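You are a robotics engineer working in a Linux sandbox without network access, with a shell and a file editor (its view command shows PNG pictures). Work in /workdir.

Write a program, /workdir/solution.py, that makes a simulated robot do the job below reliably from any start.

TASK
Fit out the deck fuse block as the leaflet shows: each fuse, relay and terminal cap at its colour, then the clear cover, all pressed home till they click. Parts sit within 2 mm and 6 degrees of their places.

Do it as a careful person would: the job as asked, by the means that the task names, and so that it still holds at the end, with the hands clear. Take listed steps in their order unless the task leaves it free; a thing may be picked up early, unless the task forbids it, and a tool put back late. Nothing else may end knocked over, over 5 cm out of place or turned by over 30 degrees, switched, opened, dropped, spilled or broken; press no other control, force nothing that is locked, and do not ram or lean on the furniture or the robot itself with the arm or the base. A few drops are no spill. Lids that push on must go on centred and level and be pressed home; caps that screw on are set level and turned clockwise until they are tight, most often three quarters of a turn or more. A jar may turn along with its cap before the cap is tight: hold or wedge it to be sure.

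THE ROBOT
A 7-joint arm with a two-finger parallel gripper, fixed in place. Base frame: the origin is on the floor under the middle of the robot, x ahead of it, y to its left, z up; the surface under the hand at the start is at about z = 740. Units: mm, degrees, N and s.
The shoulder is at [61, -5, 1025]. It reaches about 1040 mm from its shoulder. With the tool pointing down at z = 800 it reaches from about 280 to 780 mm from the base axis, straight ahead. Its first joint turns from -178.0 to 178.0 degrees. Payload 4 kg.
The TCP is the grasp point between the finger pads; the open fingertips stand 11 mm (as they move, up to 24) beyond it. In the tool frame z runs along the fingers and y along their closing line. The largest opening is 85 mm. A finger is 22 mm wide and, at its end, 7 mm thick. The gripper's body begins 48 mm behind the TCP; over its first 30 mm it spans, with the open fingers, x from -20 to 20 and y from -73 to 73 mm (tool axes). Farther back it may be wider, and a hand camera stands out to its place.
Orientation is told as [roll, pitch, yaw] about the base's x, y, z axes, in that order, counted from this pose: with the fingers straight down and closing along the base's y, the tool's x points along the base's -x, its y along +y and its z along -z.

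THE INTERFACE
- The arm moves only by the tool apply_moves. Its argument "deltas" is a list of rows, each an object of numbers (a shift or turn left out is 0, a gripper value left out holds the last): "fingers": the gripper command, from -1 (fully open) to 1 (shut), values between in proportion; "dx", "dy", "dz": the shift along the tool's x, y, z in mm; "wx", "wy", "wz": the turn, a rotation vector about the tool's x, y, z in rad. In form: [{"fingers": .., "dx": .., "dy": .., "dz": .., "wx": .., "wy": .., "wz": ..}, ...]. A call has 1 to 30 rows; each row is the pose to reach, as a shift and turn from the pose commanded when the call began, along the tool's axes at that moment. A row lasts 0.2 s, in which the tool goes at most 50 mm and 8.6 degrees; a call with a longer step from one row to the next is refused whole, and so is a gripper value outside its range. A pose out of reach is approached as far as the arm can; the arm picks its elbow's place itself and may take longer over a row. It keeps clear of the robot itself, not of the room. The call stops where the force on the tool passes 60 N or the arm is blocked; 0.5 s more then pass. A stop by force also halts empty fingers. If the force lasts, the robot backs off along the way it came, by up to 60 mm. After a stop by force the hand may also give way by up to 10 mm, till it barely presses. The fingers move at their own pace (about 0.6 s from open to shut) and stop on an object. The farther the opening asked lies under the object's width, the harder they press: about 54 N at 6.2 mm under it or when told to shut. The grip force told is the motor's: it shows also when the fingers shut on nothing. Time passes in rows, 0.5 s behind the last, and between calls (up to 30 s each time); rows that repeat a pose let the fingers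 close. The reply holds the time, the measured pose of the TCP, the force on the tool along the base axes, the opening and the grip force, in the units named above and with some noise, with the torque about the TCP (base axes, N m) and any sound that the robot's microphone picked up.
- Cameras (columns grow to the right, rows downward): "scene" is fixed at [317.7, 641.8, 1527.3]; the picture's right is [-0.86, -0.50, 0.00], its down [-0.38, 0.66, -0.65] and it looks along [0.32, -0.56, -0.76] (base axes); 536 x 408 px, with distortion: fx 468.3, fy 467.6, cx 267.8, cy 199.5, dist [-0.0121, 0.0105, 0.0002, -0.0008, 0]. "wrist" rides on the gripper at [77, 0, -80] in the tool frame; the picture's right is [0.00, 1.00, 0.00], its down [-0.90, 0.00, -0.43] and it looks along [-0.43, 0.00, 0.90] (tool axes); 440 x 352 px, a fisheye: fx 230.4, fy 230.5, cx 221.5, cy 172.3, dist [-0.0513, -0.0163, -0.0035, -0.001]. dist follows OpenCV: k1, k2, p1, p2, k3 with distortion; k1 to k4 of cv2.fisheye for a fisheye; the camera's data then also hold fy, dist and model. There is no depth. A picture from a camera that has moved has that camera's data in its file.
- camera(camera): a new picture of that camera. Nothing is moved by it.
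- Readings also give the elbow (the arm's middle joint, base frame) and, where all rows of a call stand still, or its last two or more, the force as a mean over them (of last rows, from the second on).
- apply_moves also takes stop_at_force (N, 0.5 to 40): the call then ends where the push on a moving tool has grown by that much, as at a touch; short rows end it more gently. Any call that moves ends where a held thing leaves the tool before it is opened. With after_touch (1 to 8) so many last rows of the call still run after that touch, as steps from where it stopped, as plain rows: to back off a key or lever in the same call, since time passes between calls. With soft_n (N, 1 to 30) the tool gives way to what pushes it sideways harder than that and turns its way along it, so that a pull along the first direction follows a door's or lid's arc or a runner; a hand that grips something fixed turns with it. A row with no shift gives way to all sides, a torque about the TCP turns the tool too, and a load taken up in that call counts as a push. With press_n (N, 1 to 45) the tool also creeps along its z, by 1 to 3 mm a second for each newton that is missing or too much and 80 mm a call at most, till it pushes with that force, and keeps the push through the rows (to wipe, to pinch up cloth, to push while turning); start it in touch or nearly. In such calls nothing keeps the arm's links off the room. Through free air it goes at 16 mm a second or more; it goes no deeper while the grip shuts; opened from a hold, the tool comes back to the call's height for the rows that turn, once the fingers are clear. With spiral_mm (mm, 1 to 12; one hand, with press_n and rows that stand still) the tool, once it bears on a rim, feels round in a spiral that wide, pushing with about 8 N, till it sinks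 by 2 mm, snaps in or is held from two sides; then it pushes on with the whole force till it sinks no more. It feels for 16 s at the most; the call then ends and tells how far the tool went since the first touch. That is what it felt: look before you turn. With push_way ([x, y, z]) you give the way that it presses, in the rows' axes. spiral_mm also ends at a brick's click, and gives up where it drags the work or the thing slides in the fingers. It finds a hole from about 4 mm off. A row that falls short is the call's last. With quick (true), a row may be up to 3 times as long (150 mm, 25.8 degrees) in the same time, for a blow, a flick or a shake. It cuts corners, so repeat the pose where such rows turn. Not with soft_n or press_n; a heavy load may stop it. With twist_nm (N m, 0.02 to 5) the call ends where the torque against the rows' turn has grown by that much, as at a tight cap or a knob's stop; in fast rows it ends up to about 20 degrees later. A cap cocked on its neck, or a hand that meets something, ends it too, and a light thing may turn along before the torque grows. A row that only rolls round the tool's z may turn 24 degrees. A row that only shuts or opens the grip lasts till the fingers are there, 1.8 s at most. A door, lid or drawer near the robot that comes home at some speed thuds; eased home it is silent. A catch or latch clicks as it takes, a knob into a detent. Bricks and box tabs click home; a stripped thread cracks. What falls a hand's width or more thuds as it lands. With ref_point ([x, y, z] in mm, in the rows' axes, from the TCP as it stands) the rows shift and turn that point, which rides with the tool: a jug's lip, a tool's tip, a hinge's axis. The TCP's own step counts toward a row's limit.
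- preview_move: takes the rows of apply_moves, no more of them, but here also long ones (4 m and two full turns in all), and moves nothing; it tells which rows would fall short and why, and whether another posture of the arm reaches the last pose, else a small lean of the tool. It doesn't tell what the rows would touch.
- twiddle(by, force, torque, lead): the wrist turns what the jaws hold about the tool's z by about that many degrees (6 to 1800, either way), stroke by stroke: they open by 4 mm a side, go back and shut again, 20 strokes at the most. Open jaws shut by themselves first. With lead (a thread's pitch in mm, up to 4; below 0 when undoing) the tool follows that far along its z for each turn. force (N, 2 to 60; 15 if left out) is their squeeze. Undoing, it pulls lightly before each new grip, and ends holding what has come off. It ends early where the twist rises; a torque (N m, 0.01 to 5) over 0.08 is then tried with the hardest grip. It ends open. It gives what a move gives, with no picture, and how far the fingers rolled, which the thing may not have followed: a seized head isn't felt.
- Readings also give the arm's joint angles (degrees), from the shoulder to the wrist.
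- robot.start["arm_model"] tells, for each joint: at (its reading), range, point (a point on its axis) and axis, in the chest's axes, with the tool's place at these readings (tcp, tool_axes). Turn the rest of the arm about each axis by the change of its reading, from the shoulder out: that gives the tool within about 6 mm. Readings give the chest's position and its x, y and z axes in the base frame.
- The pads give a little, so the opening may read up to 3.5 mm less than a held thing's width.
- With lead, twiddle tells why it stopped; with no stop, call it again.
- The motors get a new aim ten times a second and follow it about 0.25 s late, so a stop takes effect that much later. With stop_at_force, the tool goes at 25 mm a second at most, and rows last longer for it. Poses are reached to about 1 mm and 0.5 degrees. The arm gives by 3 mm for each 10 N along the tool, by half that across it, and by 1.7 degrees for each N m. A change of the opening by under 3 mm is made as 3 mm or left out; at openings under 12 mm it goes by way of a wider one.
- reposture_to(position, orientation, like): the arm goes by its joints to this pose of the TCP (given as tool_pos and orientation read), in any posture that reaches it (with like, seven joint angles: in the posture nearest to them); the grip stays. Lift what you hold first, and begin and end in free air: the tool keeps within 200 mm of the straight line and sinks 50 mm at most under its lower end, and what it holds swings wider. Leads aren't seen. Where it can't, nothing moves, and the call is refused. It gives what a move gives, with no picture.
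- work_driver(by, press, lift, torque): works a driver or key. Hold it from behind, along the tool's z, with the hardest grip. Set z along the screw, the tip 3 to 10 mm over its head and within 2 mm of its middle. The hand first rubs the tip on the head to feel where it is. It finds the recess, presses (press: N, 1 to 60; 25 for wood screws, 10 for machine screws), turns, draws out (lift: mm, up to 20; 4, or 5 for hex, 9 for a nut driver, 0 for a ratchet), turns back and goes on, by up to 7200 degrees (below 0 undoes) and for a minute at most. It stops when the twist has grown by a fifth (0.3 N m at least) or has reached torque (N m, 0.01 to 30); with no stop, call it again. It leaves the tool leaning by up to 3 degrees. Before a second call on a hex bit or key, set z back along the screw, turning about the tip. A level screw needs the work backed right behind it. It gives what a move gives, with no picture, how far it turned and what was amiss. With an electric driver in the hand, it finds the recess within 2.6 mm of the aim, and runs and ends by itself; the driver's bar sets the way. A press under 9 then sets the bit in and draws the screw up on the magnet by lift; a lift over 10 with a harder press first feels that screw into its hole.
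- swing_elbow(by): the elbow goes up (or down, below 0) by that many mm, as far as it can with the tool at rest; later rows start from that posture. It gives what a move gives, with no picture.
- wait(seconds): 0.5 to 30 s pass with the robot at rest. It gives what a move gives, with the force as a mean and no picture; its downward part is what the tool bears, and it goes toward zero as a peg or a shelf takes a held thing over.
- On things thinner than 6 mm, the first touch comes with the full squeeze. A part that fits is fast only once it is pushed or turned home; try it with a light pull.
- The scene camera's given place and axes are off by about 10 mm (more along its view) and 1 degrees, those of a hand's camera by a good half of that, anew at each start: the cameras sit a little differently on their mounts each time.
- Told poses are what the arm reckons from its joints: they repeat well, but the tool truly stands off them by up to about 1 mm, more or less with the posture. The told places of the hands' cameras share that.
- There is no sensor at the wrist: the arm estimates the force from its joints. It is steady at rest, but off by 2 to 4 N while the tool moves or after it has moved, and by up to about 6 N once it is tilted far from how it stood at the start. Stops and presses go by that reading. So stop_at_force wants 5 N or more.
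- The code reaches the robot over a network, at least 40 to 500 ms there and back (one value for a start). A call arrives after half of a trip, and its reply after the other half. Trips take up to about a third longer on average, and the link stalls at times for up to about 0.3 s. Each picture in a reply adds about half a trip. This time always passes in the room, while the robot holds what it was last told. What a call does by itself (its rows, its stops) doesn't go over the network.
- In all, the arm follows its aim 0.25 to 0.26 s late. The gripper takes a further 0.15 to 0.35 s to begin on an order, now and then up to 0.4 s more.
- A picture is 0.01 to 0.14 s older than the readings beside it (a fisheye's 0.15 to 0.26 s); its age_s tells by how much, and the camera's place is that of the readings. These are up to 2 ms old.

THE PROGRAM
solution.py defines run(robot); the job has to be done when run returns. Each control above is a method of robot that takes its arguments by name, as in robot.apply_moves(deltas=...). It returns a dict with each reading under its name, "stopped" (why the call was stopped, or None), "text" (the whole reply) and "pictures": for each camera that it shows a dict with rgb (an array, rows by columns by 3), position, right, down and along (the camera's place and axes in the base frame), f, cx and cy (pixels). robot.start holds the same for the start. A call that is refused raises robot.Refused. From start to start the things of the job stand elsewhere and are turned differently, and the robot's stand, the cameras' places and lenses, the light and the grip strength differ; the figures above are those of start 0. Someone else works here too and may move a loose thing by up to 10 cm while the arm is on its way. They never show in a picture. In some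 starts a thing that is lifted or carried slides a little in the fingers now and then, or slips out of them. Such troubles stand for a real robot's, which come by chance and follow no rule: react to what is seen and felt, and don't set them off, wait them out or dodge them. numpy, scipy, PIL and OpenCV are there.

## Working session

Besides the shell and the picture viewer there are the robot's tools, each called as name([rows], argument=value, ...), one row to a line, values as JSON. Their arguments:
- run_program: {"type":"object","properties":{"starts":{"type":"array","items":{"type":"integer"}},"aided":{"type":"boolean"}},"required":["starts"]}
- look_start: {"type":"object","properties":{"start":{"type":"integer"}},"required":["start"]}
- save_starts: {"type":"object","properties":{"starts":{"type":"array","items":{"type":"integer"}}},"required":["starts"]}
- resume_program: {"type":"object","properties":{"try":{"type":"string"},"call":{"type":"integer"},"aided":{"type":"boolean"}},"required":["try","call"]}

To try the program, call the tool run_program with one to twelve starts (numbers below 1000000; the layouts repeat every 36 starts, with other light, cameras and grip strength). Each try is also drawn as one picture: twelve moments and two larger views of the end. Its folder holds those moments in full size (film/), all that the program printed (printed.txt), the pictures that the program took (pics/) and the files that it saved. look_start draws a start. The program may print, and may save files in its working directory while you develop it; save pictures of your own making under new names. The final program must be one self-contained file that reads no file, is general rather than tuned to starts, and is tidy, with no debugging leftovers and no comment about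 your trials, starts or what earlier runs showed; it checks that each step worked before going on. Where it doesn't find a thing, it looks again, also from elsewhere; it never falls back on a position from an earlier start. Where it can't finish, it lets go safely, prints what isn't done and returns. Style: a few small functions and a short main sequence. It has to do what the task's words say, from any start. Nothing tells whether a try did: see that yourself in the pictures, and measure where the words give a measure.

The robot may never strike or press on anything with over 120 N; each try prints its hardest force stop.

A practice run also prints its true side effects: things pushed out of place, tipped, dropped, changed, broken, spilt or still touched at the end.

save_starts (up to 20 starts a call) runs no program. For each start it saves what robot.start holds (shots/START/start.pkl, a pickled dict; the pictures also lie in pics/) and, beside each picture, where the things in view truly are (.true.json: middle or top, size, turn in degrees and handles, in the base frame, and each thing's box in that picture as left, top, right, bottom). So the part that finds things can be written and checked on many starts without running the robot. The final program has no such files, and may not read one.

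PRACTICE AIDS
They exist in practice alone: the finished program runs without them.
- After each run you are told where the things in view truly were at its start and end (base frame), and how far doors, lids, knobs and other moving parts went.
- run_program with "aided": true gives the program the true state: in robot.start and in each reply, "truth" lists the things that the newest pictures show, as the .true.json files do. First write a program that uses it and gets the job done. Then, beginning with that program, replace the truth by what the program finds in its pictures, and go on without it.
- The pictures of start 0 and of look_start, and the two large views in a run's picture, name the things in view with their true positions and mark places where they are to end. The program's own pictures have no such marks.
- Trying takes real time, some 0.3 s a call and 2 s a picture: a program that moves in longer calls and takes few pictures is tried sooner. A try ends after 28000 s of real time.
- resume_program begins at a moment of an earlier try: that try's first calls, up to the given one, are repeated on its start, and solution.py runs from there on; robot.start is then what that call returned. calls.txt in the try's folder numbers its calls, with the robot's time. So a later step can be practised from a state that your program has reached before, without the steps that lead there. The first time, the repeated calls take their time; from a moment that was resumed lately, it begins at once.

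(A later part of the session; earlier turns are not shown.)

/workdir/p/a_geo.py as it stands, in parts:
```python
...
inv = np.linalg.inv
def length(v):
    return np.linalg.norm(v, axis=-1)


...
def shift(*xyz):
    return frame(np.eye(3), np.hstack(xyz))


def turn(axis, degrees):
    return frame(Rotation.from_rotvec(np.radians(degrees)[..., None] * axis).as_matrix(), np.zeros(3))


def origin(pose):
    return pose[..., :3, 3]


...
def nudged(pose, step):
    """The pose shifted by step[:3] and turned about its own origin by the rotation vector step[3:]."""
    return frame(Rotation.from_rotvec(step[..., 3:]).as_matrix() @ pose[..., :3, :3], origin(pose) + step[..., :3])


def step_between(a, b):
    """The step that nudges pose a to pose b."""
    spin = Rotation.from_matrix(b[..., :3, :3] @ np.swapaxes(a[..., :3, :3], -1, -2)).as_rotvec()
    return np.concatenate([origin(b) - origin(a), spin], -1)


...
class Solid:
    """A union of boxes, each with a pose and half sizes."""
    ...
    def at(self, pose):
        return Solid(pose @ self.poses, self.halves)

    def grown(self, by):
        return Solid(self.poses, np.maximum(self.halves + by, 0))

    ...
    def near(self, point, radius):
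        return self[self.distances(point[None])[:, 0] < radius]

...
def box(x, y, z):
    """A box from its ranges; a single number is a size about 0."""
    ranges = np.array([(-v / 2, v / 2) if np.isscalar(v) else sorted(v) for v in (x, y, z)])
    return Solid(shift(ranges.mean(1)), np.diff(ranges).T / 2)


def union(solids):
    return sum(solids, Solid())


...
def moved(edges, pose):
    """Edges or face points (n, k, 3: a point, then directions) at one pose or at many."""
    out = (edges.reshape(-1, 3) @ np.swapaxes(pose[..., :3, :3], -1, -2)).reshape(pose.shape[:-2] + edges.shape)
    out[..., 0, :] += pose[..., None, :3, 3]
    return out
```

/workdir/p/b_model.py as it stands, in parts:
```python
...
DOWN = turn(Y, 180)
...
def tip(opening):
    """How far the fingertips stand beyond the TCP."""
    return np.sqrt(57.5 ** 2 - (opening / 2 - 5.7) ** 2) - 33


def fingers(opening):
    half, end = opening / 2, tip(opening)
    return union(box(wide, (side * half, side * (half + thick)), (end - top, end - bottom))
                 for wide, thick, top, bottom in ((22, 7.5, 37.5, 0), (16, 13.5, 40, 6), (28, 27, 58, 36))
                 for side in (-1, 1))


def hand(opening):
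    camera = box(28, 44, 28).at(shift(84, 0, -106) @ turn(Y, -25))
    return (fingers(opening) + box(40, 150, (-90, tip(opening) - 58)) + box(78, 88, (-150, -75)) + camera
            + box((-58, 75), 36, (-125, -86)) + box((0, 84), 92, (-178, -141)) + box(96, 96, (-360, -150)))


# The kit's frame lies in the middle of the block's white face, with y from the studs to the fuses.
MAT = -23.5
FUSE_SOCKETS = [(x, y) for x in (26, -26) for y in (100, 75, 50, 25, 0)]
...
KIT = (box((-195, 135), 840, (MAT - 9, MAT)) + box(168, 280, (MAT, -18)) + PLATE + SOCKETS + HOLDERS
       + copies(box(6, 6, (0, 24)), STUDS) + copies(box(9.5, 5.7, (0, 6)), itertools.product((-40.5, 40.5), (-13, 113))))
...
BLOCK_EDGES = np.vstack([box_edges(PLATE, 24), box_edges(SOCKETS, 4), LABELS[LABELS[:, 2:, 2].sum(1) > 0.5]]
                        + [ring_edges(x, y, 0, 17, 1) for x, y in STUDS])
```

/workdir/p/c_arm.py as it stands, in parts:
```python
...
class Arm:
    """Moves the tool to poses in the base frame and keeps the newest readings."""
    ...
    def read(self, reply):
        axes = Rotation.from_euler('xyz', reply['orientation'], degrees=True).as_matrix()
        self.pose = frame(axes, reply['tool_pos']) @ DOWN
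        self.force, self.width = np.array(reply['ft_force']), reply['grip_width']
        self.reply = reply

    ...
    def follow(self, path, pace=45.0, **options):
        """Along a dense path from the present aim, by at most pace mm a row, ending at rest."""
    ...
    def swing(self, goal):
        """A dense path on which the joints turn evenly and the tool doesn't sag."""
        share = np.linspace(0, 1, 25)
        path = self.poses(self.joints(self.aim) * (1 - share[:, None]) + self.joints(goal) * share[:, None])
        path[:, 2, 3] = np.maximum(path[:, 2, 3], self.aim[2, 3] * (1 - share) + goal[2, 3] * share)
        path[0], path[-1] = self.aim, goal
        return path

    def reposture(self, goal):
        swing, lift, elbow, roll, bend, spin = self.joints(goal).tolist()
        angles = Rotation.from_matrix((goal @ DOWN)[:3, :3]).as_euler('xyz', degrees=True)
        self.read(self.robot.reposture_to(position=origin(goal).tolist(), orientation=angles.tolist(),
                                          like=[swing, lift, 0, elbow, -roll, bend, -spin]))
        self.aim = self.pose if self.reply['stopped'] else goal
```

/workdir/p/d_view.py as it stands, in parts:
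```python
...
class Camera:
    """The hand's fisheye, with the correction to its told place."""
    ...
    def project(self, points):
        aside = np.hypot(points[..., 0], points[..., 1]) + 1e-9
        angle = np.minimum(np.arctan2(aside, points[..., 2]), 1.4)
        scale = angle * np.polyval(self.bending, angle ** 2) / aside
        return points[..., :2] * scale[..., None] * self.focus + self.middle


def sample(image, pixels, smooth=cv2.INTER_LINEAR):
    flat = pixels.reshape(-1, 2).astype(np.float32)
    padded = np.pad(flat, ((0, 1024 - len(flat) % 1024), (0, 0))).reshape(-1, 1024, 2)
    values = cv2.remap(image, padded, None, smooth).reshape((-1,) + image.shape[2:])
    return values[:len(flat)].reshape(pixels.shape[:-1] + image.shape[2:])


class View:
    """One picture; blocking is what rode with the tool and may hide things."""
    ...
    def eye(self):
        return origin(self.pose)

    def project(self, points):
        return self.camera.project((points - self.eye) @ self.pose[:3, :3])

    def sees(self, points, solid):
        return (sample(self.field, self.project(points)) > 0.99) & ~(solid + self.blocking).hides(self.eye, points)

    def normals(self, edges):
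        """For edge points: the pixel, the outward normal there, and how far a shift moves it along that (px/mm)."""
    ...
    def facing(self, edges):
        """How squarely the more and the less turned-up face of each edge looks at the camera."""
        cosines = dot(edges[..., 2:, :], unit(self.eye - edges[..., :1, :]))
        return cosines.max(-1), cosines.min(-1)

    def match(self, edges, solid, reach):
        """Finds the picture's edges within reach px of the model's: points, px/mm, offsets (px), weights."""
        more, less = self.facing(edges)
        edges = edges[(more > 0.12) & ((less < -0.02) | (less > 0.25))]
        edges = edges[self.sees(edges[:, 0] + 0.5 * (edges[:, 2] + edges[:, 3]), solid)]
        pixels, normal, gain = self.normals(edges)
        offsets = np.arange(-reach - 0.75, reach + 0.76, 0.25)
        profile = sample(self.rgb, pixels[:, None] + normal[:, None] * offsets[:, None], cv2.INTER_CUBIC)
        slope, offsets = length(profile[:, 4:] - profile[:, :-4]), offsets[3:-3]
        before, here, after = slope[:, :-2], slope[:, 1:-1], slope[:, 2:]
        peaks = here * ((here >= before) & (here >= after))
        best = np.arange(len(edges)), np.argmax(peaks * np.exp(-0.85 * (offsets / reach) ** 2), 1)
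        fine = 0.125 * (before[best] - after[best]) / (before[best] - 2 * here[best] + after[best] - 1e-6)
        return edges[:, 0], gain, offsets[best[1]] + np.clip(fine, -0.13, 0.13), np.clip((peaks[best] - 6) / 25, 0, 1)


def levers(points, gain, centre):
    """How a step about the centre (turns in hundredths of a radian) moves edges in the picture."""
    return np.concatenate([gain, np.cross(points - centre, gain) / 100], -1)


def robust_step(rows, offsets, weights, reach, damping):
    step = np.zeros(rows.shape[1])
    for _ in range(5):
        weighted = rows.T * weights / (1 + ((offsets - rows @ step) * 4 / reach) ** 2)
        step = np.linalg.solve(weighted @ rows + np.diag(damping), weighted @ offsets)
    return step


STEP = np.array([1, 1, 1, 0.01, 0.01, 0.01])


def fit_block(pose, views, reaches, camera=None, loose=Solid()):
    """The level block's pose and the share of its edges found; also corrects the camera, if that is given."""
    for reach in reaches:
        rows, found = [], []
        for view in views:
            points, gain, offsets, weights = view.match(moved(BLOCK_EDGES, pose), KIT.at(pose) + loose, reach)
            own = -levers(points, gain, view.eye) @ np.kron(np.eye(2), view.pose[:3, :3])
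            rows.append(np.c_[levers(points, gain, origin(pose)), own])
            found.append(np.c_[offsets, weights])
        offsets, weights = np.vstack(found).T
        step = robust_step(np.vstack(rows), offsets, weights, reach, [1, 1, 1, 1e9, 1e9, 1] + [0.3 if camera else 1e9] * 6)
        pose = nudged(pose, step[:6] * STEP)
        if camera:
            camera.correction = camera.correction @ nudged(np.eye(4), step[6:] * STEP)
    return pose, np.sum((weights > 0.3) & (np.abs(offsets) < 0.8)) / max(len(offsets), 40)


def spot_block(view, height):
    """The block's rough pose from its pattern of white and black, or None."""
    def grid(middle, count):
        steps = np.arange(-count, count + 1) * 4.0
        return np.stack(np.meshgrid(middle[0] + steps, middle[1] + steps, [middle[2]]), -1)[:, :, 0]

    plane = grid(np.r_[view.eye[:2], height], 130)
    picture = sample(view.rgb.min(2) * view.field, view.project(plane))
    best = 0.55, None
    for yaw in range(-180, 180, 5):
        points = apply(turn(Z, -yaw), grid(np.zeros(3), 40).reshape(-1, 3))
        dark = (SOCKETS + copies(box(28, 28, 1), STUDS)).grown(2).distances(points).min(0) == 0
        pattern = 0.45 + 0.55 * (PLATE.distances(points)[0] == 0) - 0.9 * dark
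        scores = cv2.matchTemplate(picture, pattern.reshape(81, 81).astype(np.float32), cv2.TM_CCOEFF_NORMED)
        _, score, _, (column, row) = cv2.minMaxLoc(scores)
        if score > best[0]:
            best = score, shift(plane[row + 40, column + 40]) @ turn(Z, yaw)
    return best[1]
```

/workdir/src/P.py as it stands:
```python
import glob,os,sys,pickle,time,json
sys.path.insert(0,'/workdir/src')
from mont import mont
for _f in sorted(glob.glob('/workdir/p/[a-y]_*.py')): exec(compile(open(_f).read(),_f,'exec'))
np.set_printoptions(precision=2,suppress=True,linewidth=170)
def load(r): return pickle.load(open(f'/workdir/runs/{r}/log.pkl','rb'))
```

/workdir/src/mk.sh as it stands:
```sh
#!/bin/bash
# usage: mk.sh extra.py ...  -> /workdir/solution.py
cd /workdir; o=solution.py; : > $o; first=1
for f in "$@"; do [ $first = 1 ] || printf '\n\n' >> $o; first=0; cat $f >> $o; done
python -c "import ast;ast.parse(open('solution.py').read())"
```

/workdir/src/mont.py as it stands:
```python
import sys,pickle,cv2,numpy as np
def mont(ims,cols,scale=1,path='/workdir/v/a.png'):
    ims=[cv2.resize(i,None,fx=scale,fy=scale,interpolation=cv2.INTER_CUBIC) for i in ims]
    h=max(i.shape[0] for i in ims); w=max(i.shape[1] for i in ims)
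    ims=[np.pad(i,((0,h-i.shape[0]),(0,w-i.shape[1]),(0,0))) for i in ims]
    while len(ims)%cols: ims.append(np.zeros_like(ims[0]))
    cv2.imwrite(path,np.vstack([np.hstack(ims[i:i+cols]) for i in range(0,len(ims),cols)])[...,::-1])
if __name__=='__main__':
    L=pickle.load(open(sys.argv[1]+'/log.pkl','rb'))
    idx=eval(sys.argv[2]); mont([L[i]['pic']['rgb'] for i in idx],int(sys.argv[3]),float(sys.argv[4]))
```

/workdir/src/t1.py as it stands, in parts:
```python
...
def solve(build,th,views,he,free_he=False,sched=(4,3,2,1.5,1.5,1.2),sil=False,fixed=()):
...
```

```bash
cd /workdir/src
cat > cal.py <<'E'
from P import *
RUNS=sorted(os.path.basename(r) for r in glob.glob('/workdir/runs/01[12]_start*')+glob.glob('/workdir/runs/014_start*'))
def calibrated(r,log=False):
    L=load(r); cam=Camera(L[0]['pic'])
    V=[View(cam,l['pic'],hand(l['width']).grown(3).at(l['tool'])) for l in L]
    for v,l in zip(V,L): v.tag=l['tag']; v.truth=l['truth']; v.tool=l['tool']
    f=f'/workdir/runs/{r}/cal.pkl'
    if os.path.exists(f) and not log: B,cam.correction=pickle.load(open(f,'rb')); return V,B
    B0=spot_block(V[0],773); W=[v for v in V if v.tag[0]=='block']
    B,q=fit_block(B0,W[:1],(10,8,6,4,3))
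    B,q=fit_block(B,W,(12,10,8,6,4,3,2,1.5,1.25),cam)
    if log:
        s=step_between(np.eye(4),cam.correction)
        e=np.array([step_between(B,fit_block(B,[v],(2,1.5,1.25))[0])[:3] for v in W])
        print(r,origin(B0),origin(B),np.degrees(step_between(np.eye(4),B)[5]).round(2),round(q,2),s[:3],np.degrees(s[3:]),np.abs(e).max(0))
    pickle.dump((B,cam.correction),open(f,'wb'))
    return V,B
if __name__=='__main__':
    for r in RUNS: calibrated(r,True)
E
python cal.py
```

```text
011_start14 [ 731.8 -101.   773. ] [ 726.97 -103.15  768.41] -2.63 0.48 [ 4.26 -5.71 -1.1 ] [-2.13 -0.72  2.27] [0.94 1.09 0.84]
011_start6 [ 628.4 -258.3  773. ] [ 625.52 -260.99  768.87] 1.08 0.32 [-1.4   6.32  7.34] [ 1.6   0.69 -1.27] [0.5  0.63 3.02]
012_start0 [672.3  38.6 773. ] [675.3   45.15 772.24] -0.17 0.95 [-5.66  3.08 -1.79] [ 0.69 -0.19  0.47] [0.22 0.53 0.2 ]
012_start11 [ 628.5 -257.6  773. ] [ 624.81 -255.08  773.18] -0.24 0.91 [-4.11  3.33  2.86] [0.21 0.5  0.61] [0.24 0.41 0.39]
012_start12 [ 620.6 -150.5  773. ] [ 624.8  -155.04  772.77] -0.19 0.88 [ 2.42 -4.86  0.76] [-0.31  0.13  0.39] [0.11 0.36 0.36]
012_start16 [ 623.6 -157.7  773. ] [ 624.72 -155.47  773.01] -0.09 0.92 [-5.16  0.08 -1.21] [0.26 0.36 0.14] [0.22 0.41 0.48]
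012_start20 [ 629.  -261.9  773. ] [ 625.62 -261.86  771.73] -0.79 0.38 [-6.65 -5.29  4.22] [-2.36  2.04  1.99] [0.37 0.41 0.79]
012_start23 [725.  -54.4 773. ] [724.81 -55.56 773.4 ] 0.2 0.91 [-0.02 -1.8  -9.01] [-0.69 -0.26  0.16] [0.1  0.19 0.53]
012_start29 [ 672.  -249.2  773. ] [ 674.7  -254.88  773.08] -0.51 0.9 [ 4.13 -2.77 -5.24] [-0.33  0.19  0.61] [0.24 0.36 0.74]
012_start31 [624.4 -98.1 773. ] [ 625.61 -103.81  772.88] 0.08 0.0 [ 1.26  3.28 -4.15] [ 0.34  0.55 -0.01] [0. 0. 0.]
012_start33 [ 624.5 -202.3  773. ] [ 624.94 -205.01  772.99] 0.03 0.93 [2.29 0.38 0.19] [ 0.17  0.12 -0.16] [0.1  0.22 0.39]
012_start34 [635.5 -94.2 773. ] [630.52 -97.65 771.33] -2.61 0.53 [-4.15  1.3   0.2 ] [-0.27  0.7   2.62] [0.67 1.64 1.19]
012_start35 [ 625.  -106.8  773. ] [ 625.52 -105.89  773.54] -0.13 0.92 [-3.42  3.28  4.9 ] [ 0.66  0.46 -0.13] [0.34 0.26 0.47]
012_start9 [ 628.2 -101.3  773. ] [ 626.69 -104.51  776.23] 0.2 0.75 [ 2.73 -0.93  3.46] [-0.44 -0.23 -0.57] [1.1  1.35 0.63]
```

```bash
cd /workdir/src; cat >> P.py <<'E'
def draw(v,edges,solid,scale=2,im=None,col=(255,0,255)):
    if im is None: im=cv2.resize(np.clip(v.rgb,0,255).astype(np.uint8),None,fx=scale,fy=scale,interpolation=cv2.INTER_CUBIC)
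    more,less=v.facing(edges); e=edges[more>0]; e=e[v.sees(e[:,0]+0.5*(e[:,2]+e[:,3]),solid)]
    for p in v.project(e[:,0]): cv2.circle(im,tuple(((p+0.5)*scale-0.5).round().astype(int)),1,col,-1)
    return im
E
python -c "
from cal import *
ims=[]
for r in ('012_start31','012_start20','011_start6','012_start34'):
    L=load(r); cam=Camera(L[0]['pic'])
    V=[View(cam,l['pic'],hand(l['width']).grown(3).at(l['tool'])) for l in L]
    B=spot_block(V[0],773); print(B[:2,:2].ravel())
    for i in (0,1,3): ims.append(draw(V[i],moved(BLOCK_EDGES,B),KIT.at(B),1.3))
mont(ims,3,1)
"
```

```text
[1. 0. 0. 1.]
[1. 0. 0. 1.]
[1. 0. 0. 1.]
[1. 0. 0. 1.]
```

View /workdir/v/a.png

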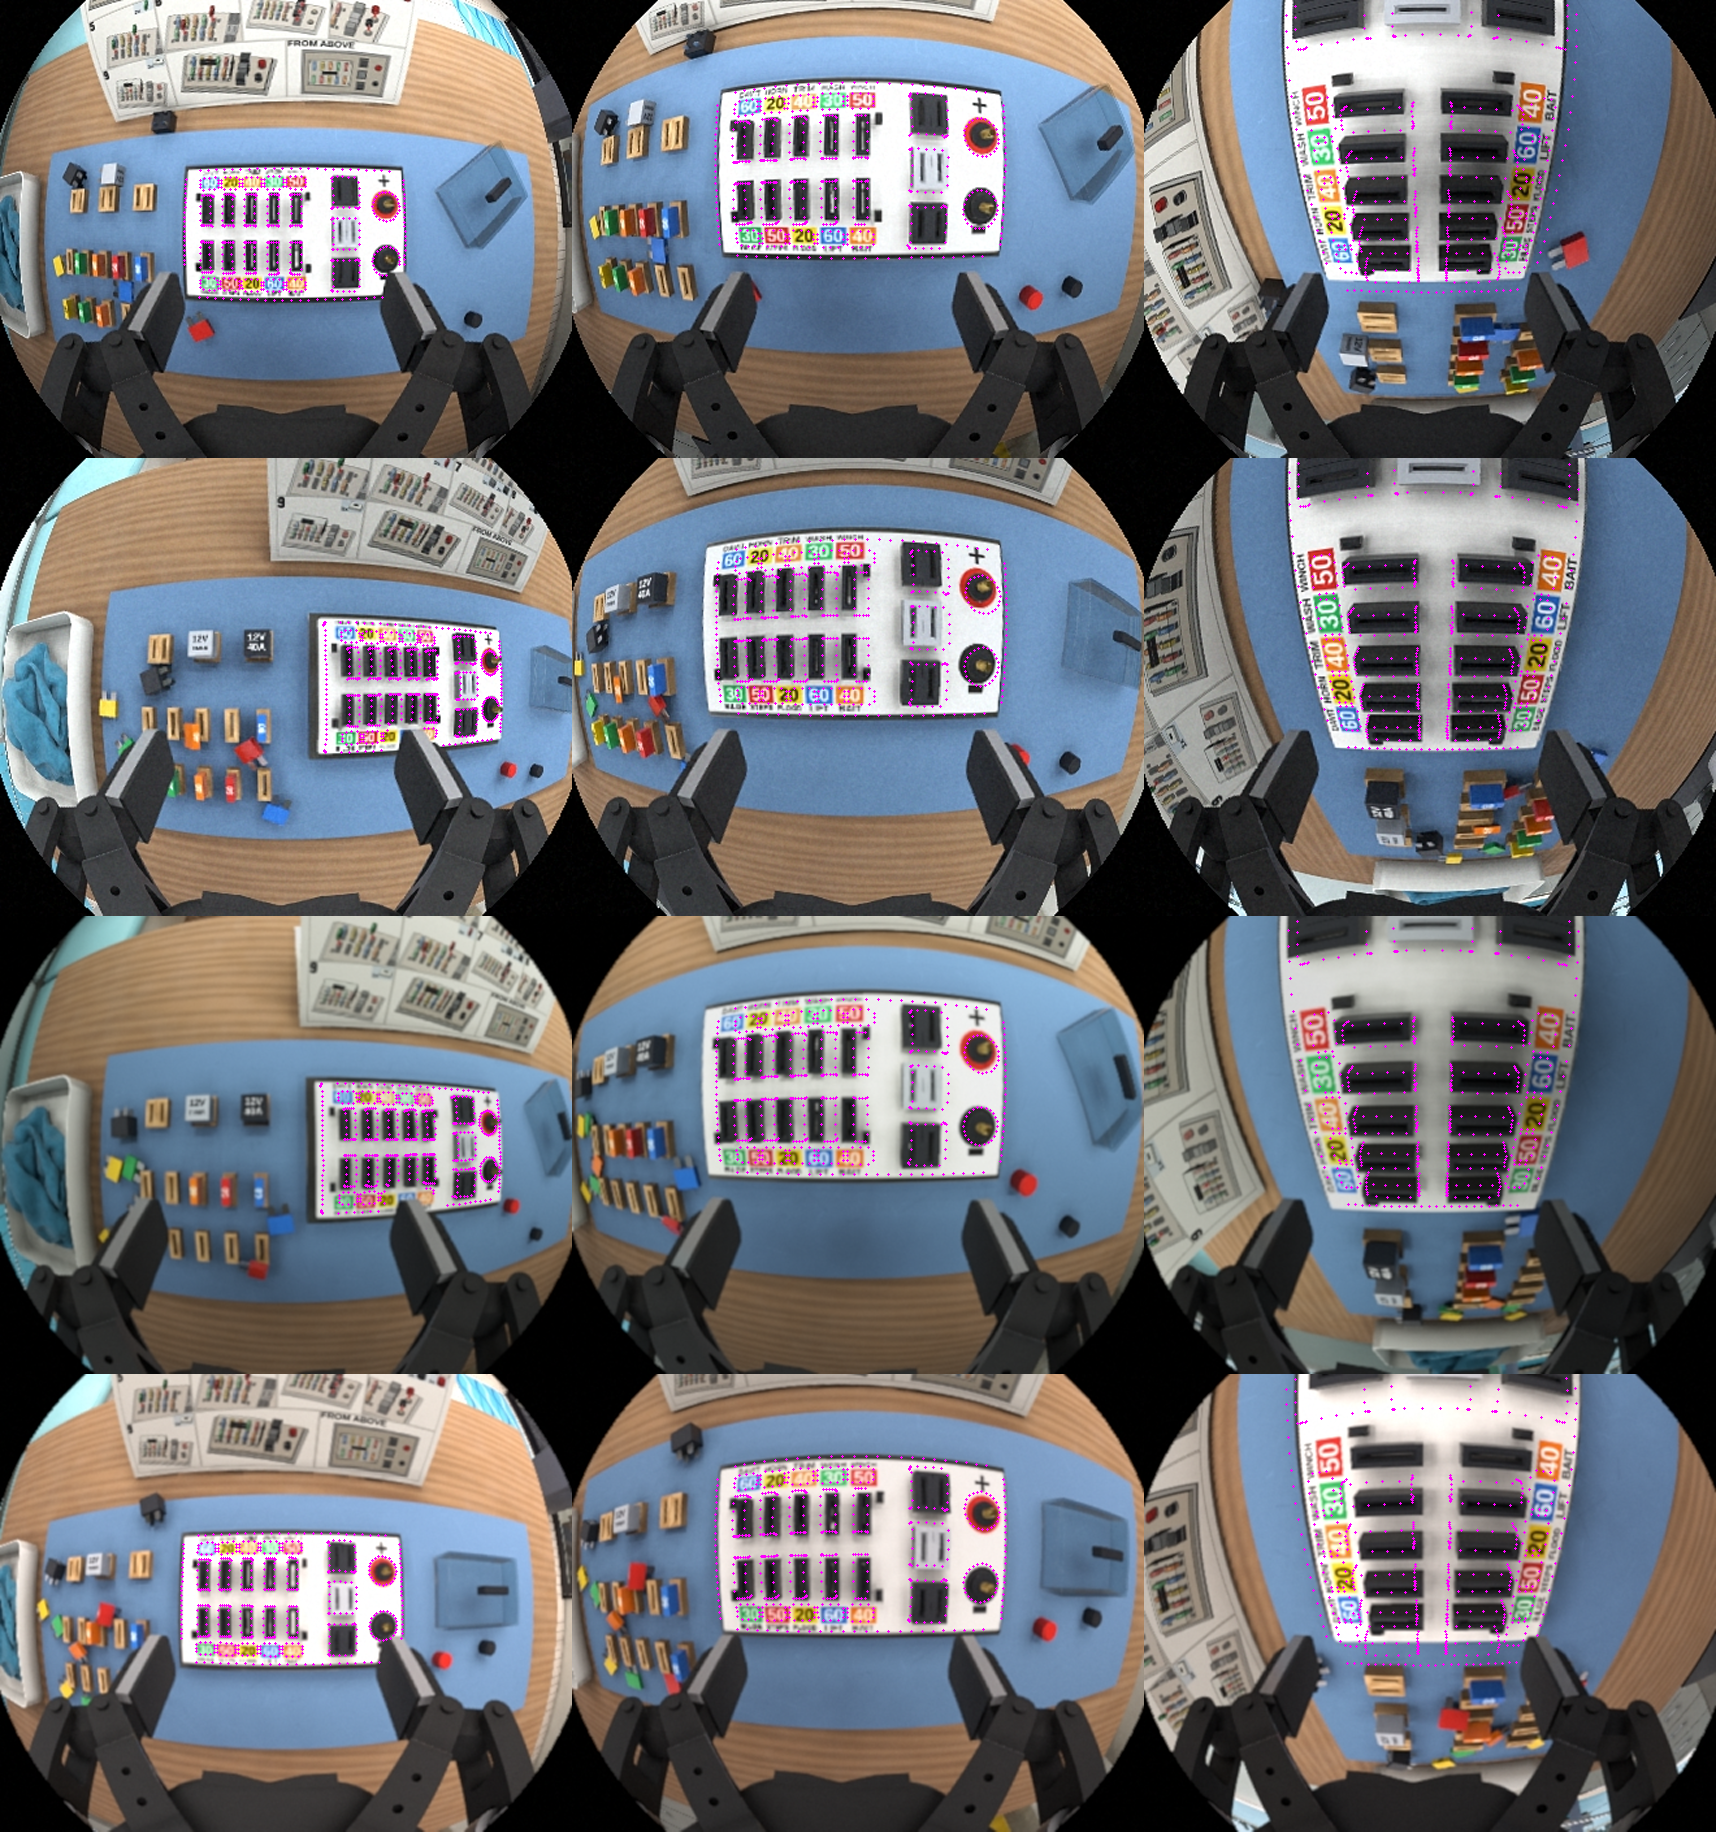

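```bash
cd /workdir; python - <<'E'
s=open('p/d_view.py').read()
old=s[s.index('    def match('):s.index('def levers')]
new='''    def match(self, edges, solid, reach, slide=0):
        """Finds the picture's edges within reach px of the model's, after the best common slide of up to so many px.

        Gives the edge points, px/mm for their shifts, the offsets (px) and weights.
        """
        more, less = self.facing(edges)
        edges = edges[(more > 0.12) & ((less < -0.02) | (less > 0.25))]
        edges = edges[self.sees(edges[:, 0] + 0.5 * (edges[:, 2] + edges[:, 3]), solid)]
        pixels, normal, gain = self.normals(edges)
        span = np.ceil(reach + 1.5 * slide + 0.75)
        offsets = np.arange(-span, span + 0.1, 0.25)
        profile = sample(self.rgb, pixels[:, None] + normal[:, None] * offsets[:, None], cv2.INTER_CUBIC)
        slope, offsets = length(profile[:, 4:] - profile[:, :-4]), offsets[3:-3]
        before, here, after = slope[:, :-2], slope[:, 1:-1], slope[:, 2:]
        every, expected = np.arange(len(edges)), np.zeros(len(edges))
        if slide and len(edges):
            slides = np.array(list(itertools.product(np.arange(-slide, slide + 1), repeat=2))) @ normal.T
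            votes = ndimage.gaussian_filter1d(np.minimum(here, 60), 5)[every, np.searchsorted(offsets, slides)]
            expected = slides[np.argmax(votes.sum(1))]
        peaks = here * ((here >= before) & (here >= after) & (np.abs(offsets - expected[:, None]) <= reach))
        best = every, np.argmax(peaks * np.exp(-0.85 * ((offsets - expected[:, None]) / reach) ** 2), 1)
        fine = 0.125 * (after[best] - before[best]) / np.maximum(2 * here[best] - before[best] - after[best], 1e-3)
        return edges[:, 0], gain, offsets[best[1]] + np.clip(fine, -0.13, 0.13), np.clip((peaks[best] - 4) / 20, 0, 1)


'''
s=s.replace(old,new)
old=s[s.index('def robust_step'):s.index('def spot_block')]
new='''def robust_step(rows, offsets, weights, reach, damping):
    step = np.zeros(rows.shape[1])
    for scale in (4, 1, 0.5, 0.25, 0.25):
        weighted = rows.T * weights / (1 + ((offsets - rows @ step) / (scale * reach)) ** 2)
        step = np.linalg.solve(weighted @ rows + np.diag(damping), weighted @ offsets)
    return step


STEP = np.array([1, 1, 1, 0.01, 0.01, 0.01])
FINE = (3, 0), (2, 0), (1.5, 0), (1.25, 0)
COARSE = ((4, 25), (4, 10), (4, 0)) + FINE


def fit_block(pose, views, stages, camera=None, loose=Solid()):
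    """The level block's pose and the share of its edges found; also corrects the camera, if that is given."""
    damping = [1, 1, 1, 1e9, 1e9, 1] + [0.3 if camera else 1e9] * 6
    for reach, slide in stages:
        rows, found = [], []
        for view in views:
            points, gain, offsets, weights = view.match(moved(BLOCK_EDGES, pose), KIT.at(pose) + loose, reach, slide)
            own = -levers(points, gain, view.eye) @ np.kron(np.eye(2), view.pose[:3, :3])
            rows.append(np.c_[levers(points, gain, origin(pose)), own])
            found.append(np.c_[offsets, weights])
        offsets, weights = np.vstack(found).T
        step = robust_step(np.vstack(rows), offsets, weights, reach, damping)
        pose = nudged(pose, step[:6] * STEP)
        if camera:
            camera.correction = camera.correction @ nudged(np.eye(4), step[6:] * STEP)
    return pose, np.sum((weights > 0.2) & (np.abs(offsets) < 0.8)) / max(len(offsets), 40)


'''
s=s.replace(old,new)
open('p/d_view.py','w').write(s)
s=open('p/b_model.py').read()
old=s[s.index('def fingers'):s.index("# The kit's frame")]
new='''def fingers(opening):
    """The pads, their backings, the links that carry them and the palm."""
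    half, end = opening / 2, tip(opening)
    return union(box(wide, (side * half, side * (half + thick)), (end - top, end - bottom))
                 for wide, thick, top, bottom in ((22, 7.5, 37.5, 0), (16, 13.5, 40, 6), (28, 27, 58, 36))
                 for side in (-1, 1)) + box(40, 150, (-90, end - 58))


def hand(opening):
    camera = box(28, 44, 28).at(shift(84, 0, -106) @ turn(Y, -25)) + box((0, 84), 92, (-178, -141))
    return (fingers(opening) + camera + box(78, 88, (-150, -75)) + box((-58, 75), 36, (-125, -86))
            + box(96, 96, (-360, -150)))


'''
s=s.replace(old,new)
open('p/b_model.py','w').write(s)
s=open('src/cal.py').read()
s=s.replace("hand(l['width'])","fingers(l['width'])").replace("    B,q=fit_block(B0,W[:1],(10,8,6,4,3))\n","").replace("fit_block(B,W,(12,10,8,6,4,3,2,1.5,1.25),cam)","fit_block(B0,W,COARSE,cam)").replace("(2,1.5,1.25)","FINE")
open('src/cal.py','w').write(s)
E
cd src; time python cal.py
```

```text
011_start14 [ 731.8 -101.   773. ] [ 724.93 -105.62  772.33] 0.04 0.96 [ 4.87  3.56 -3.33] [-0.65  0.07 -0.14] [0.09 0.08 0.26]
011_start6 [ 628.4 -258.3  773. ] [ 624.05 -255.62  775.88] 0.46 0.41 [-1.79 -0.52  4.79] [-1.44  1.91  0.74] [1.27 1.92 3.95]
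012_start0 [672.3  38.6 773. ] [675.3   45.18 772.35] -0.16 0.96 [-6.05  3.01 -1.85] [ 0.65 -0.07  0.51] [0.15 0.28 0.19]
012_start11 [ 628.5 -257.6  773. ] [ 624.82 -255.07  773.18] -0.25 0.93 [-4.08  3.35  2.87] [0.21 0.49 0.62] [0.24 0.39 0.37]
012_start12 [ 620.6 -150.5  773. ] [ 624.81 -155.04  772.72] -0.19 0.91 [ 2.4  -4.93  0.82] [-0.32  0.13  0.39] [0.11 0.36 0.36]
012_start16 [ 623.6 -157.7  773. ] [ 624.72 -155.46  773.  ] -0.09 0.94 [-5.15  0.06 -1.2 ] [0.26 0.36 0.14] [0.21 0.4  0.49]
012_start20 [ 629.  -261.9  773. ] [ 625.23 -255.3   773.21] 0.08 0.92 [ 1.56  5.54 11.51] [ 0.06  0.18 -0.02] [0.2  0.26 0.69]
012_start23 [725.  -54.4 773. ] [724.82 -55.56 773.4 ] 0.2 0.92 [-0.02 -1.73 -8.99] [-0.67 -0.26  0.17] [0.06 0.19 0.54]
012_start29 [ 672.  -249.2  773. ] [ 674.7  -254.88  773.09] -0.51 0.92 [ 4.11 -2.82 -5.26] [-0.35  0.2   0.6 ] [0.25 0.36 0.71]
012_start31 [624.4 -98.1 773. ] [ 625.66 -104.9   773.  ] 0.02 0.96 [ 1.    4.11 -4.03] [0.54 0.8  0.21] [0.16 0.15 0.22]
012_start33 [ 624.5 -202.3  773. ] [ 624.94 -205.01  773.01] 0.03 0.95 [2.3  0.4  0.18] [ 0.18  0.11 -0.16] [0.1  0.21 0.38]
012_start34 [635.5 -94.2 773. ] [ 624.67 -104.99  772.51] 0.09 0.95 [ 3.25  6.88 -0.63] [-0.42  1.14 -0.07] [0.16 0.1  0.25]
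012_start35 [ 625.  -106.8  773. ] [ 625.52 -105.89  773.52] -0.13 0.95 [-3.41  3.26  4.93] [ 0.66  0.45 -0.13] [0.34 0.25 0.46]
012_start9 [ 628.2 -101.3  773. ] [ 626.72 -104.5   776.12] 0.15 0.77 [ 2.9  -0.91  3.59] [-0.42 -0.28 -0.52] [1.   1.36 0.64]
real	0m15.442s
user	0m19.199s
sys	0m0.736s
```

```bash
cd /workdir/src; python -c "
from cal import *
ims=[]
for r in ('011_start6','012_start9'):
    V,B=calibrated(r); W=[v for v in V if v.tag[0]=='block']
    print([v.tag for v in W])
    for v in W: ims.append(draw(v,moved(BLOCK_EDGES,B),KIT.at(B),1.3))
    L=load(r); print([ (l['pic']['age_s'],l['t']) for l in L[:12]])
mont(ims,3,1)
"
```

```text
[('block', 0, 0, 180, 0, 260, 0, 0), ('block', 0, 0, 180, -25, 190, 0, 0), ('block', 0, 40, 90, 25, 180, 0, 0), ('block', 0, -50, 60, 15, 180, 0, 0), ('block', 0, -40, 270, 25, 180, 0, 0), ('block', 0, 60, 300, 15, 180, 0, 0)]
[(0.194, 8.0), (0.182, 10.4), (0.166, 12.8), (0.161, 17.0), (0.179, 18.7), (0.163, 20.5), (0.191, 23.8), (0.165, 25.2), (0.173, 28.5), (0.19, 29.9), (0.164, 31.6), (0.182, 33.2)]
[('block', 0, 0, 180, 0, 260, 0, 0), ('block', 0, 0, 180, -25, 190, 12, 0), ('block', 0, 40, 90, 25, 180, 0, 0), ('block', 0, -50, 60, 15, 180, 0, 0), ('block', 0, -40, 270, 25, 180, 0, 0), ('block', 0, 60, 300, 15, 180, 0, 0)]
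[(0.254, 6.8), (0.237, 8.8), (0.252, 10.3), (0.249, 13.8), (0.222, 15.7), (0.249, 17.9), (0.253, 21.5), (0.245, 23.2), (0.233, 26.8), (0.226, 28.8), (0.223, 31.1), (0.236, 33.1)]
```

View /workdir/v/a.png

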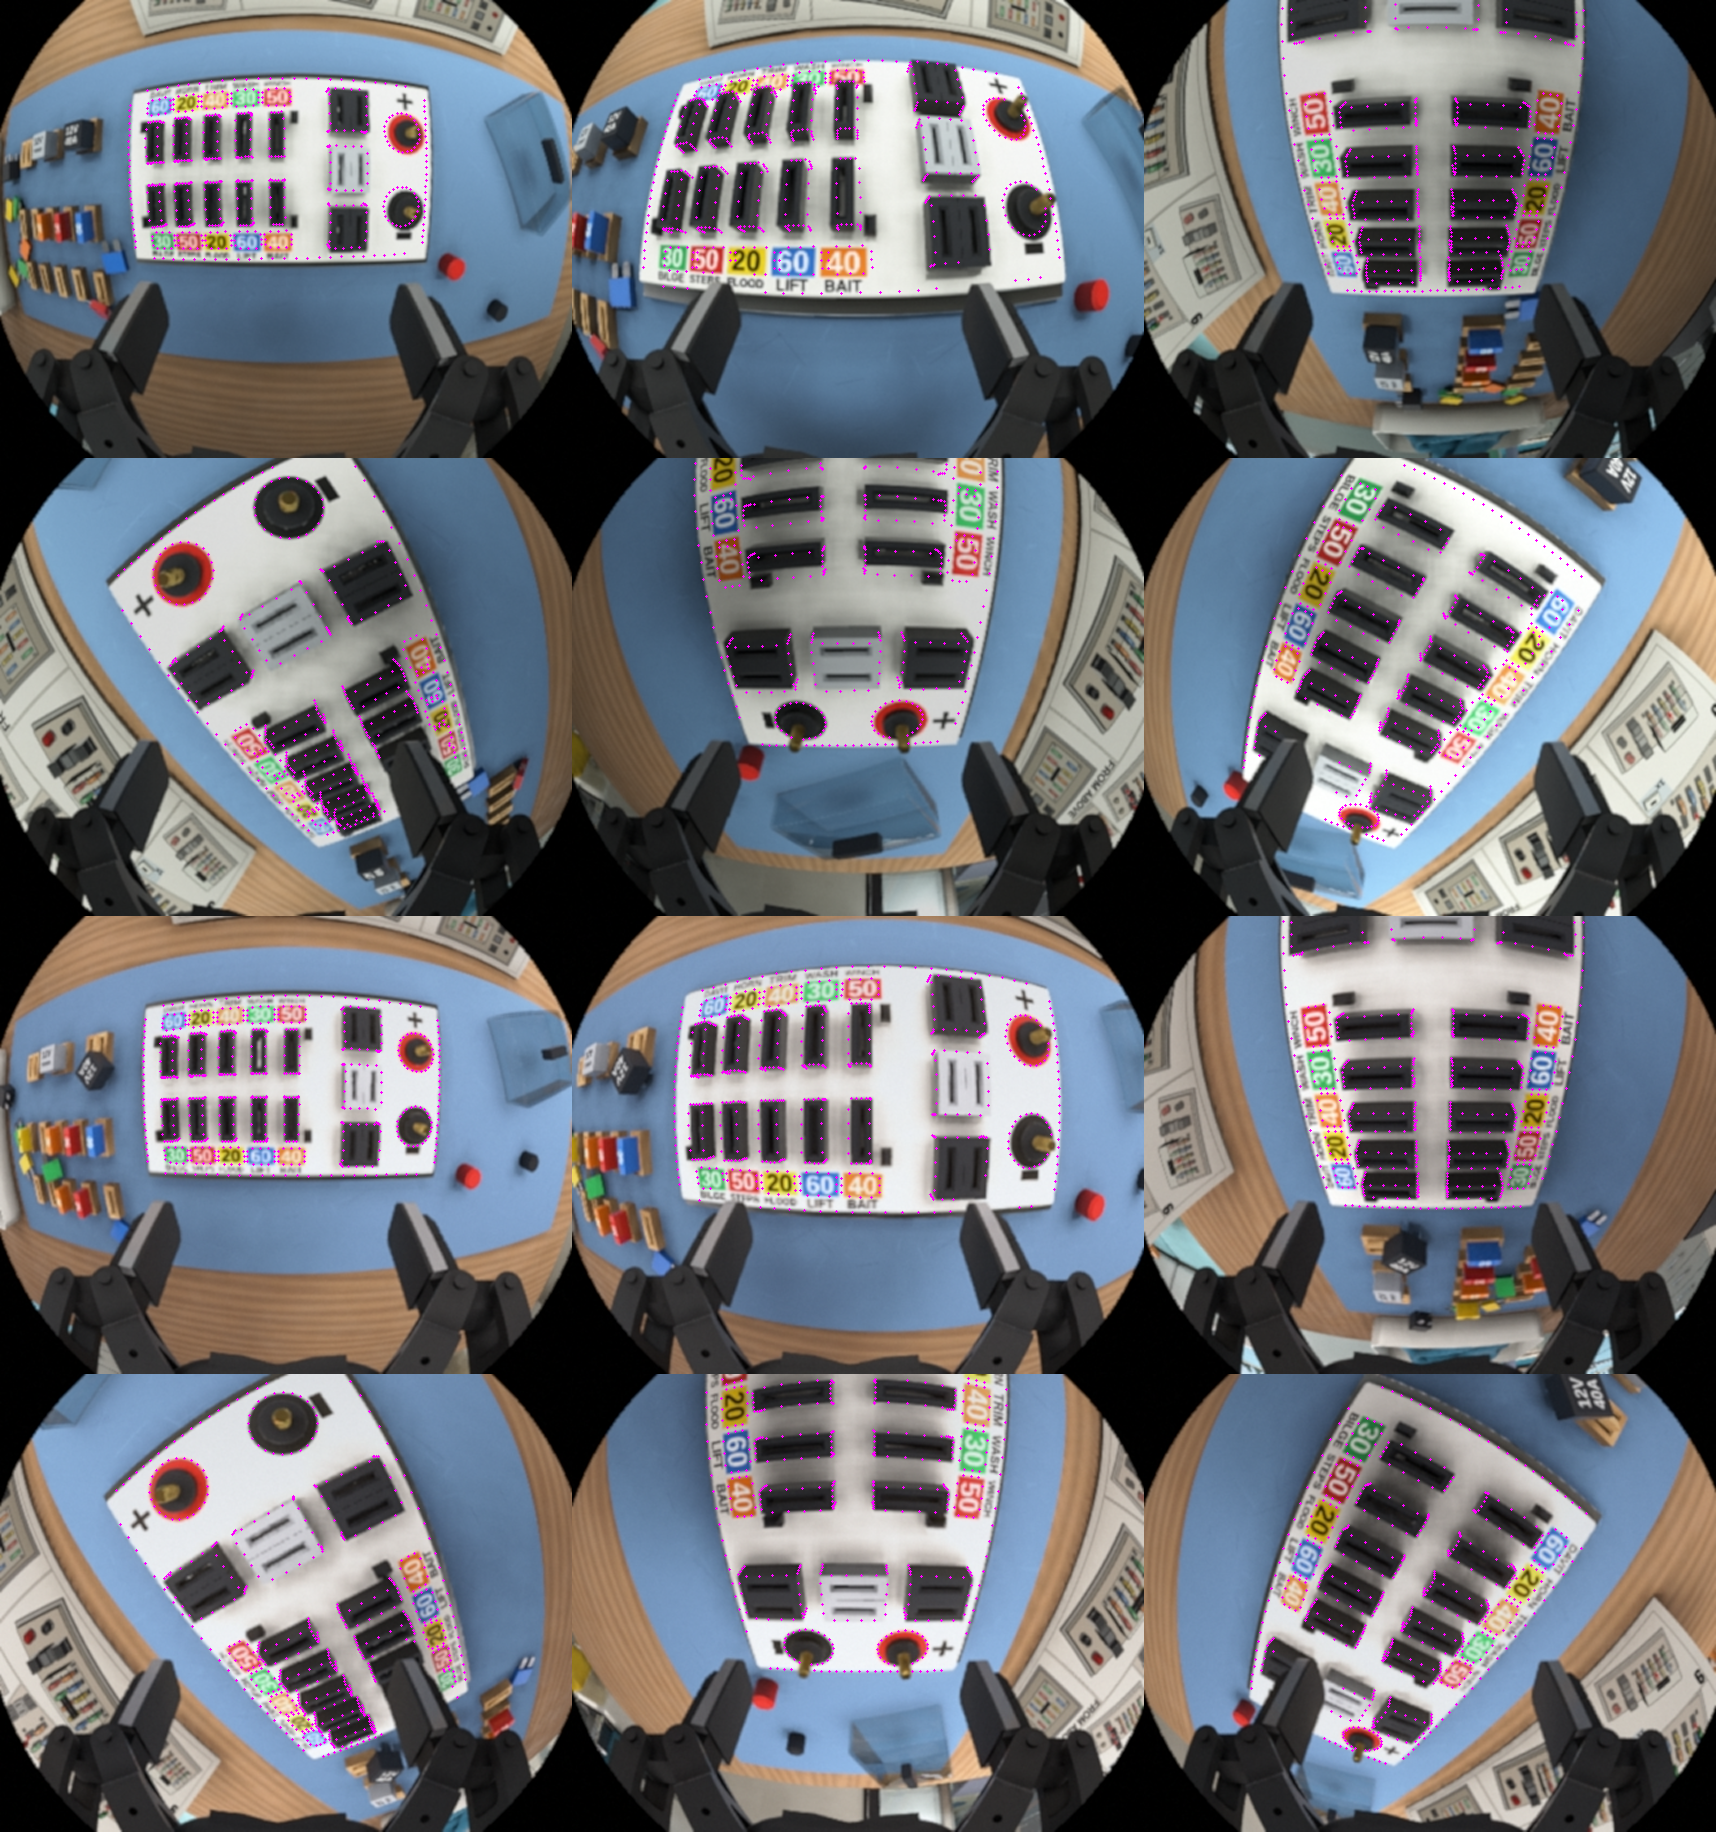

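```bash
cd /workdir/src; cat > t9.py <<'E'
from cal import *
for r in RUNS:
    V,B=calibrated(r); L=load(r); W=[(i,v) for i,v in enumerate(V) if v.tag[0]=='block']; cam=V[0].camera
    print(r,'age',np.mean([l['pic']['age_s'] for l in L]).round(2),'dt',np.round(L[-1]['t']),cam.focus,cam.middle,end=' ')
    if r=='011_start6': print(); continue
    best=[]
    f0=cam.focus.copy(); c0=cam.correction.copy()
    for k in (0.98,0.99,1,1.01,1.02):
        cam.focus=f0*k; cam.correction=c0.copy(); B2,q=fit_block(B,[v for i,v in W],FINE+FINE,cam)
        o=np.hstack([ (lambda m:m[2][m[3]>0.5])(v.match(moved(BLOCK_EDGES,B2),KIT.at(B2),1.5)) for i,v in W]); best.append((np.median(np.abs(o)),B2[2,3]))
    print(np.array(best).T.round(2).tolist())
E
python t9.py
```

```text
011_start14 age 0.19 dt 65.0 [230.4 230.5] [221.5 172.3] [[0.23, 0.21, 0.2, 0.21, 0.25], [773.46, 772.96, 772.31, 771.67, 771.05]]
011_start6 age 0.18 dt 54.0 [230.4 230.5] [221.5 172.3] 
012_start0 age 0.22 dt 77.0 [230.4 230.5] [221.5 172.3] [[0.25, 0.21, 0.2, 0.22, 0.25], [772.89, 772.67, 772.35, 771.99, 771.68]]
012_start11 age 0.24 dt 69.0 [230.4 230.5] [221.5 172.3] [[0.34, 0.28, 0.24, 0.26, 0.3], [773.58, 773.39, 773.19, 773.0, 772.87]]
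012_start12 age 0.21 dt 64.0 [230.4 230.5] [221.5 172.3] [[0.33, 0.29, 0.25, 0.27, 0.31], [773.16, 772.99, 772.74, 772.39, 772.06]]
012_start16 age 0.17 dt 74.0 [230.4 230.5] [221.5 172.3] [[0.27, 0.23, 0.22, 0.24, 0.29], [773.5, 773.27, 773.0, 772.77, 772.6]]
012_start20 age 0.21 dt 67.0 [230.4 230.5] [221.5 172.3] [[0.28, 0.24, 0.24, 0.27, 0.33], [773.5, 773.4, 773.21, 773.02, 772.86]]
012_start23 age 0.2 dt 60.0 [230.4 230.5] [221.5 172.3] [[0.32, 0.27, 0.24, 0.25, 0.28], [774.04, 773.73, 773.41, 773.09, 772.75]]
012_start29 age 0.24 dt 64.0 [230.4 230.5] [221.5 172.3] [[0.33, 0.28, 0.27, 0.28, 0.3], [773.3, 773.18, 773.09, 772.97, 772.85]]
012_start31 age 0.23 dt 70.0 [230.4 230.5] [221.5 172.3] [[0.26, 0.22, 0.2, 0.21, 0.26], [773.54, 773.29, 772.99, 772.71, 772.5]]
012_start33 age 0.2 dt 75.0 [230.4 230.5] [221.5 172.3] [[0.26, 0.2, 0.19, 0.22, 0.27], [773.46, 773.27, 773.01, 772.76, 772.58]]
012_start34 age 0.19 dt 73.0 [230.4 230.5] [221.5 172.3] [[0.26, 0.21, 0.19, 0.22, 0.25], [773.01, 772.76, 772.51, 772.19, 771.95]]
012_start35 age 0.2 dt 67.0 [230.4 230.5] [221.5 172.3] [[0.33, 0.26, 0.24, 0.25, 0.29], [774.01, 773.79, 773.53, 773.22, 772.97]]
012_start9 age 0.24 dt 64.0 [230.4 230.5] [221.5 172.3] [[0.4, 0.35, 0.32, 0.32, 0.34], [776.53, 776.36, 776.14, 775.8, 775.54]]
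```

```bash
cd /workdir; cat > src/lag.py <<'E'
import pickle
AIM=turn(Y,-15)
def run(robot):
    arm=Arm(robot); log=[]
    def snap(tag):
        r=robot.camera(camera='wrist'); log.append(dict(pic=r['pictures']['wrist'],tool=arm.pose,aim=arm.aim,width=arm.width,truth=None,tag=tag))
    arm.reposture(shift(590,-90,1000)@turn(Y,-28)@turn(Z,180)@DOWN); snap('find')
    for x,y,h,s,d in [(0,0,180,0,260),(0,0,180,-10,190),(0,40,90,25,180),(0,-50,60,15,180),(0,-40,270,25,180),(0,60,300,15,180)]:
        arm.follow(arm.swing(shift(625+x,-105+y,758)@turn(Z,h)@turn(Y,-s)@DOWN@shift(0,0,-d)@inv(AIM)@shift(-77,0,80)))
        snap(('a',)); snap(('b',)); arm.read(robot.wait(seconds=1.5)); snap(('block',))
    pickle.dump(log,open('log.pkl','wb'))
E
src/mk.sh p/a_geo.py p/b_model.py p/c_arm.py p/d_view.py src/lag.py
```

```text
(no output)
```

run_program(starts=[9], aided=true)

```text
start 9: the program ran to its end; ended at 40 s after 32 calls; force stops 0; side effects: none; picture: runs/014_start9/film.png
truly, at the start (base frame, mm): blue maxi fuse middle [467.0, 82.0, 753.0], turned -108.0 degrees; blue maxi fuse middle [580.0, 86.0, 767.0], turned -90.0 degrees; yellow maxi fuse middle [537.0, 261.0, 753.0], turned -144.0 degrees; yellow maxi fuse middle [580.0, 230.0, 767.0], turned -90.0 degrees; orange maxi fuse middle [510.0, 158.0, 767.0], turned -90.0 degrees; orange maxi fuse middle [580.0, 158.0, 767.0], turned -90.0 degrees; green maxi fuse middle [545.0, 185.0, 761.0], turned 124.0 degrees; green maxi fuse middle [588.0, 272.0, 753.0], turned 19.0 degrees; red maxi fuse middle [510.0, 122.0, 767.0], turned -90.0 degrees; red maxi fuse middle [580.0, 122.0, 767.0], turned -90.0 degrees; black plug-in relay middle [640.0, 299.0, 763.0], turned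 4.0 degrees; grey plug-in relay middle [670.0, 153.0, 769.0], turned -90.0 degrees; black plug-in relay middle [648.0, 82.0, 770.0], turned 136.0 degrees; red terminal cap middle [541.0, -287.0, 761.0], turned -57.0 degrees; black terminal cap middle [553.0, -391.0, 761.0], turned -85.0 degrees; clear fuse cover middle [685.0, -395.0, 780.0], turned -72.0 degrees
truly, at the end (base frame, mm): blue maxi fuse middle [467.0, 82.0, 753.0], turned -108.0 degrees; blue maxi fuse middle [580.0, 86.0, 767.0], turned -90.0 degrees; yellow maxi fuse middle [537.0, 261.0, 753.0], turned -144.0 degrees; yellow maxi fuse middle [580.0, 230.0, 767.0], turned -90.0 degrees; orange maxi fuse middle [510.0, 158.0, 767.0], turned -90.0 degrees; orange maxi fuse middle [580.0, 158.0, 767.0], turned -90.0 degrees; green maxi fuse middle [545.0, 185.0, 761.0], turned 124.0 degrees; green maxi fuse middle [588.0, 272.0, 753.0], turned 19.0 degrees; red maxi fuse middle [510.0, 122.0, 767.0], turned -90.0 degrees; red maxi fuse middle [580.0, 122.0, 767.0], turned -90.0 degrees; black plug-in relay middle [640.0, 299.0, 763.0], turned 4.0 degrees; grey plug-in relay middle [670.0, 153.0, 769.0], turned -90.0 degrees; black plug-in relay middle [648.0, 82.0, 770.0], turned 136.0 degrees; red terminal cap middle [541.0, -287.0, 761.0], turned -57.0 degrees; black terminal cap middle [553.0, -391.0, 761.0], turned -85.0 degrees; clear fuse cover middle [685.0, -395.0, 780.0], turned -72.0 degrees
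```

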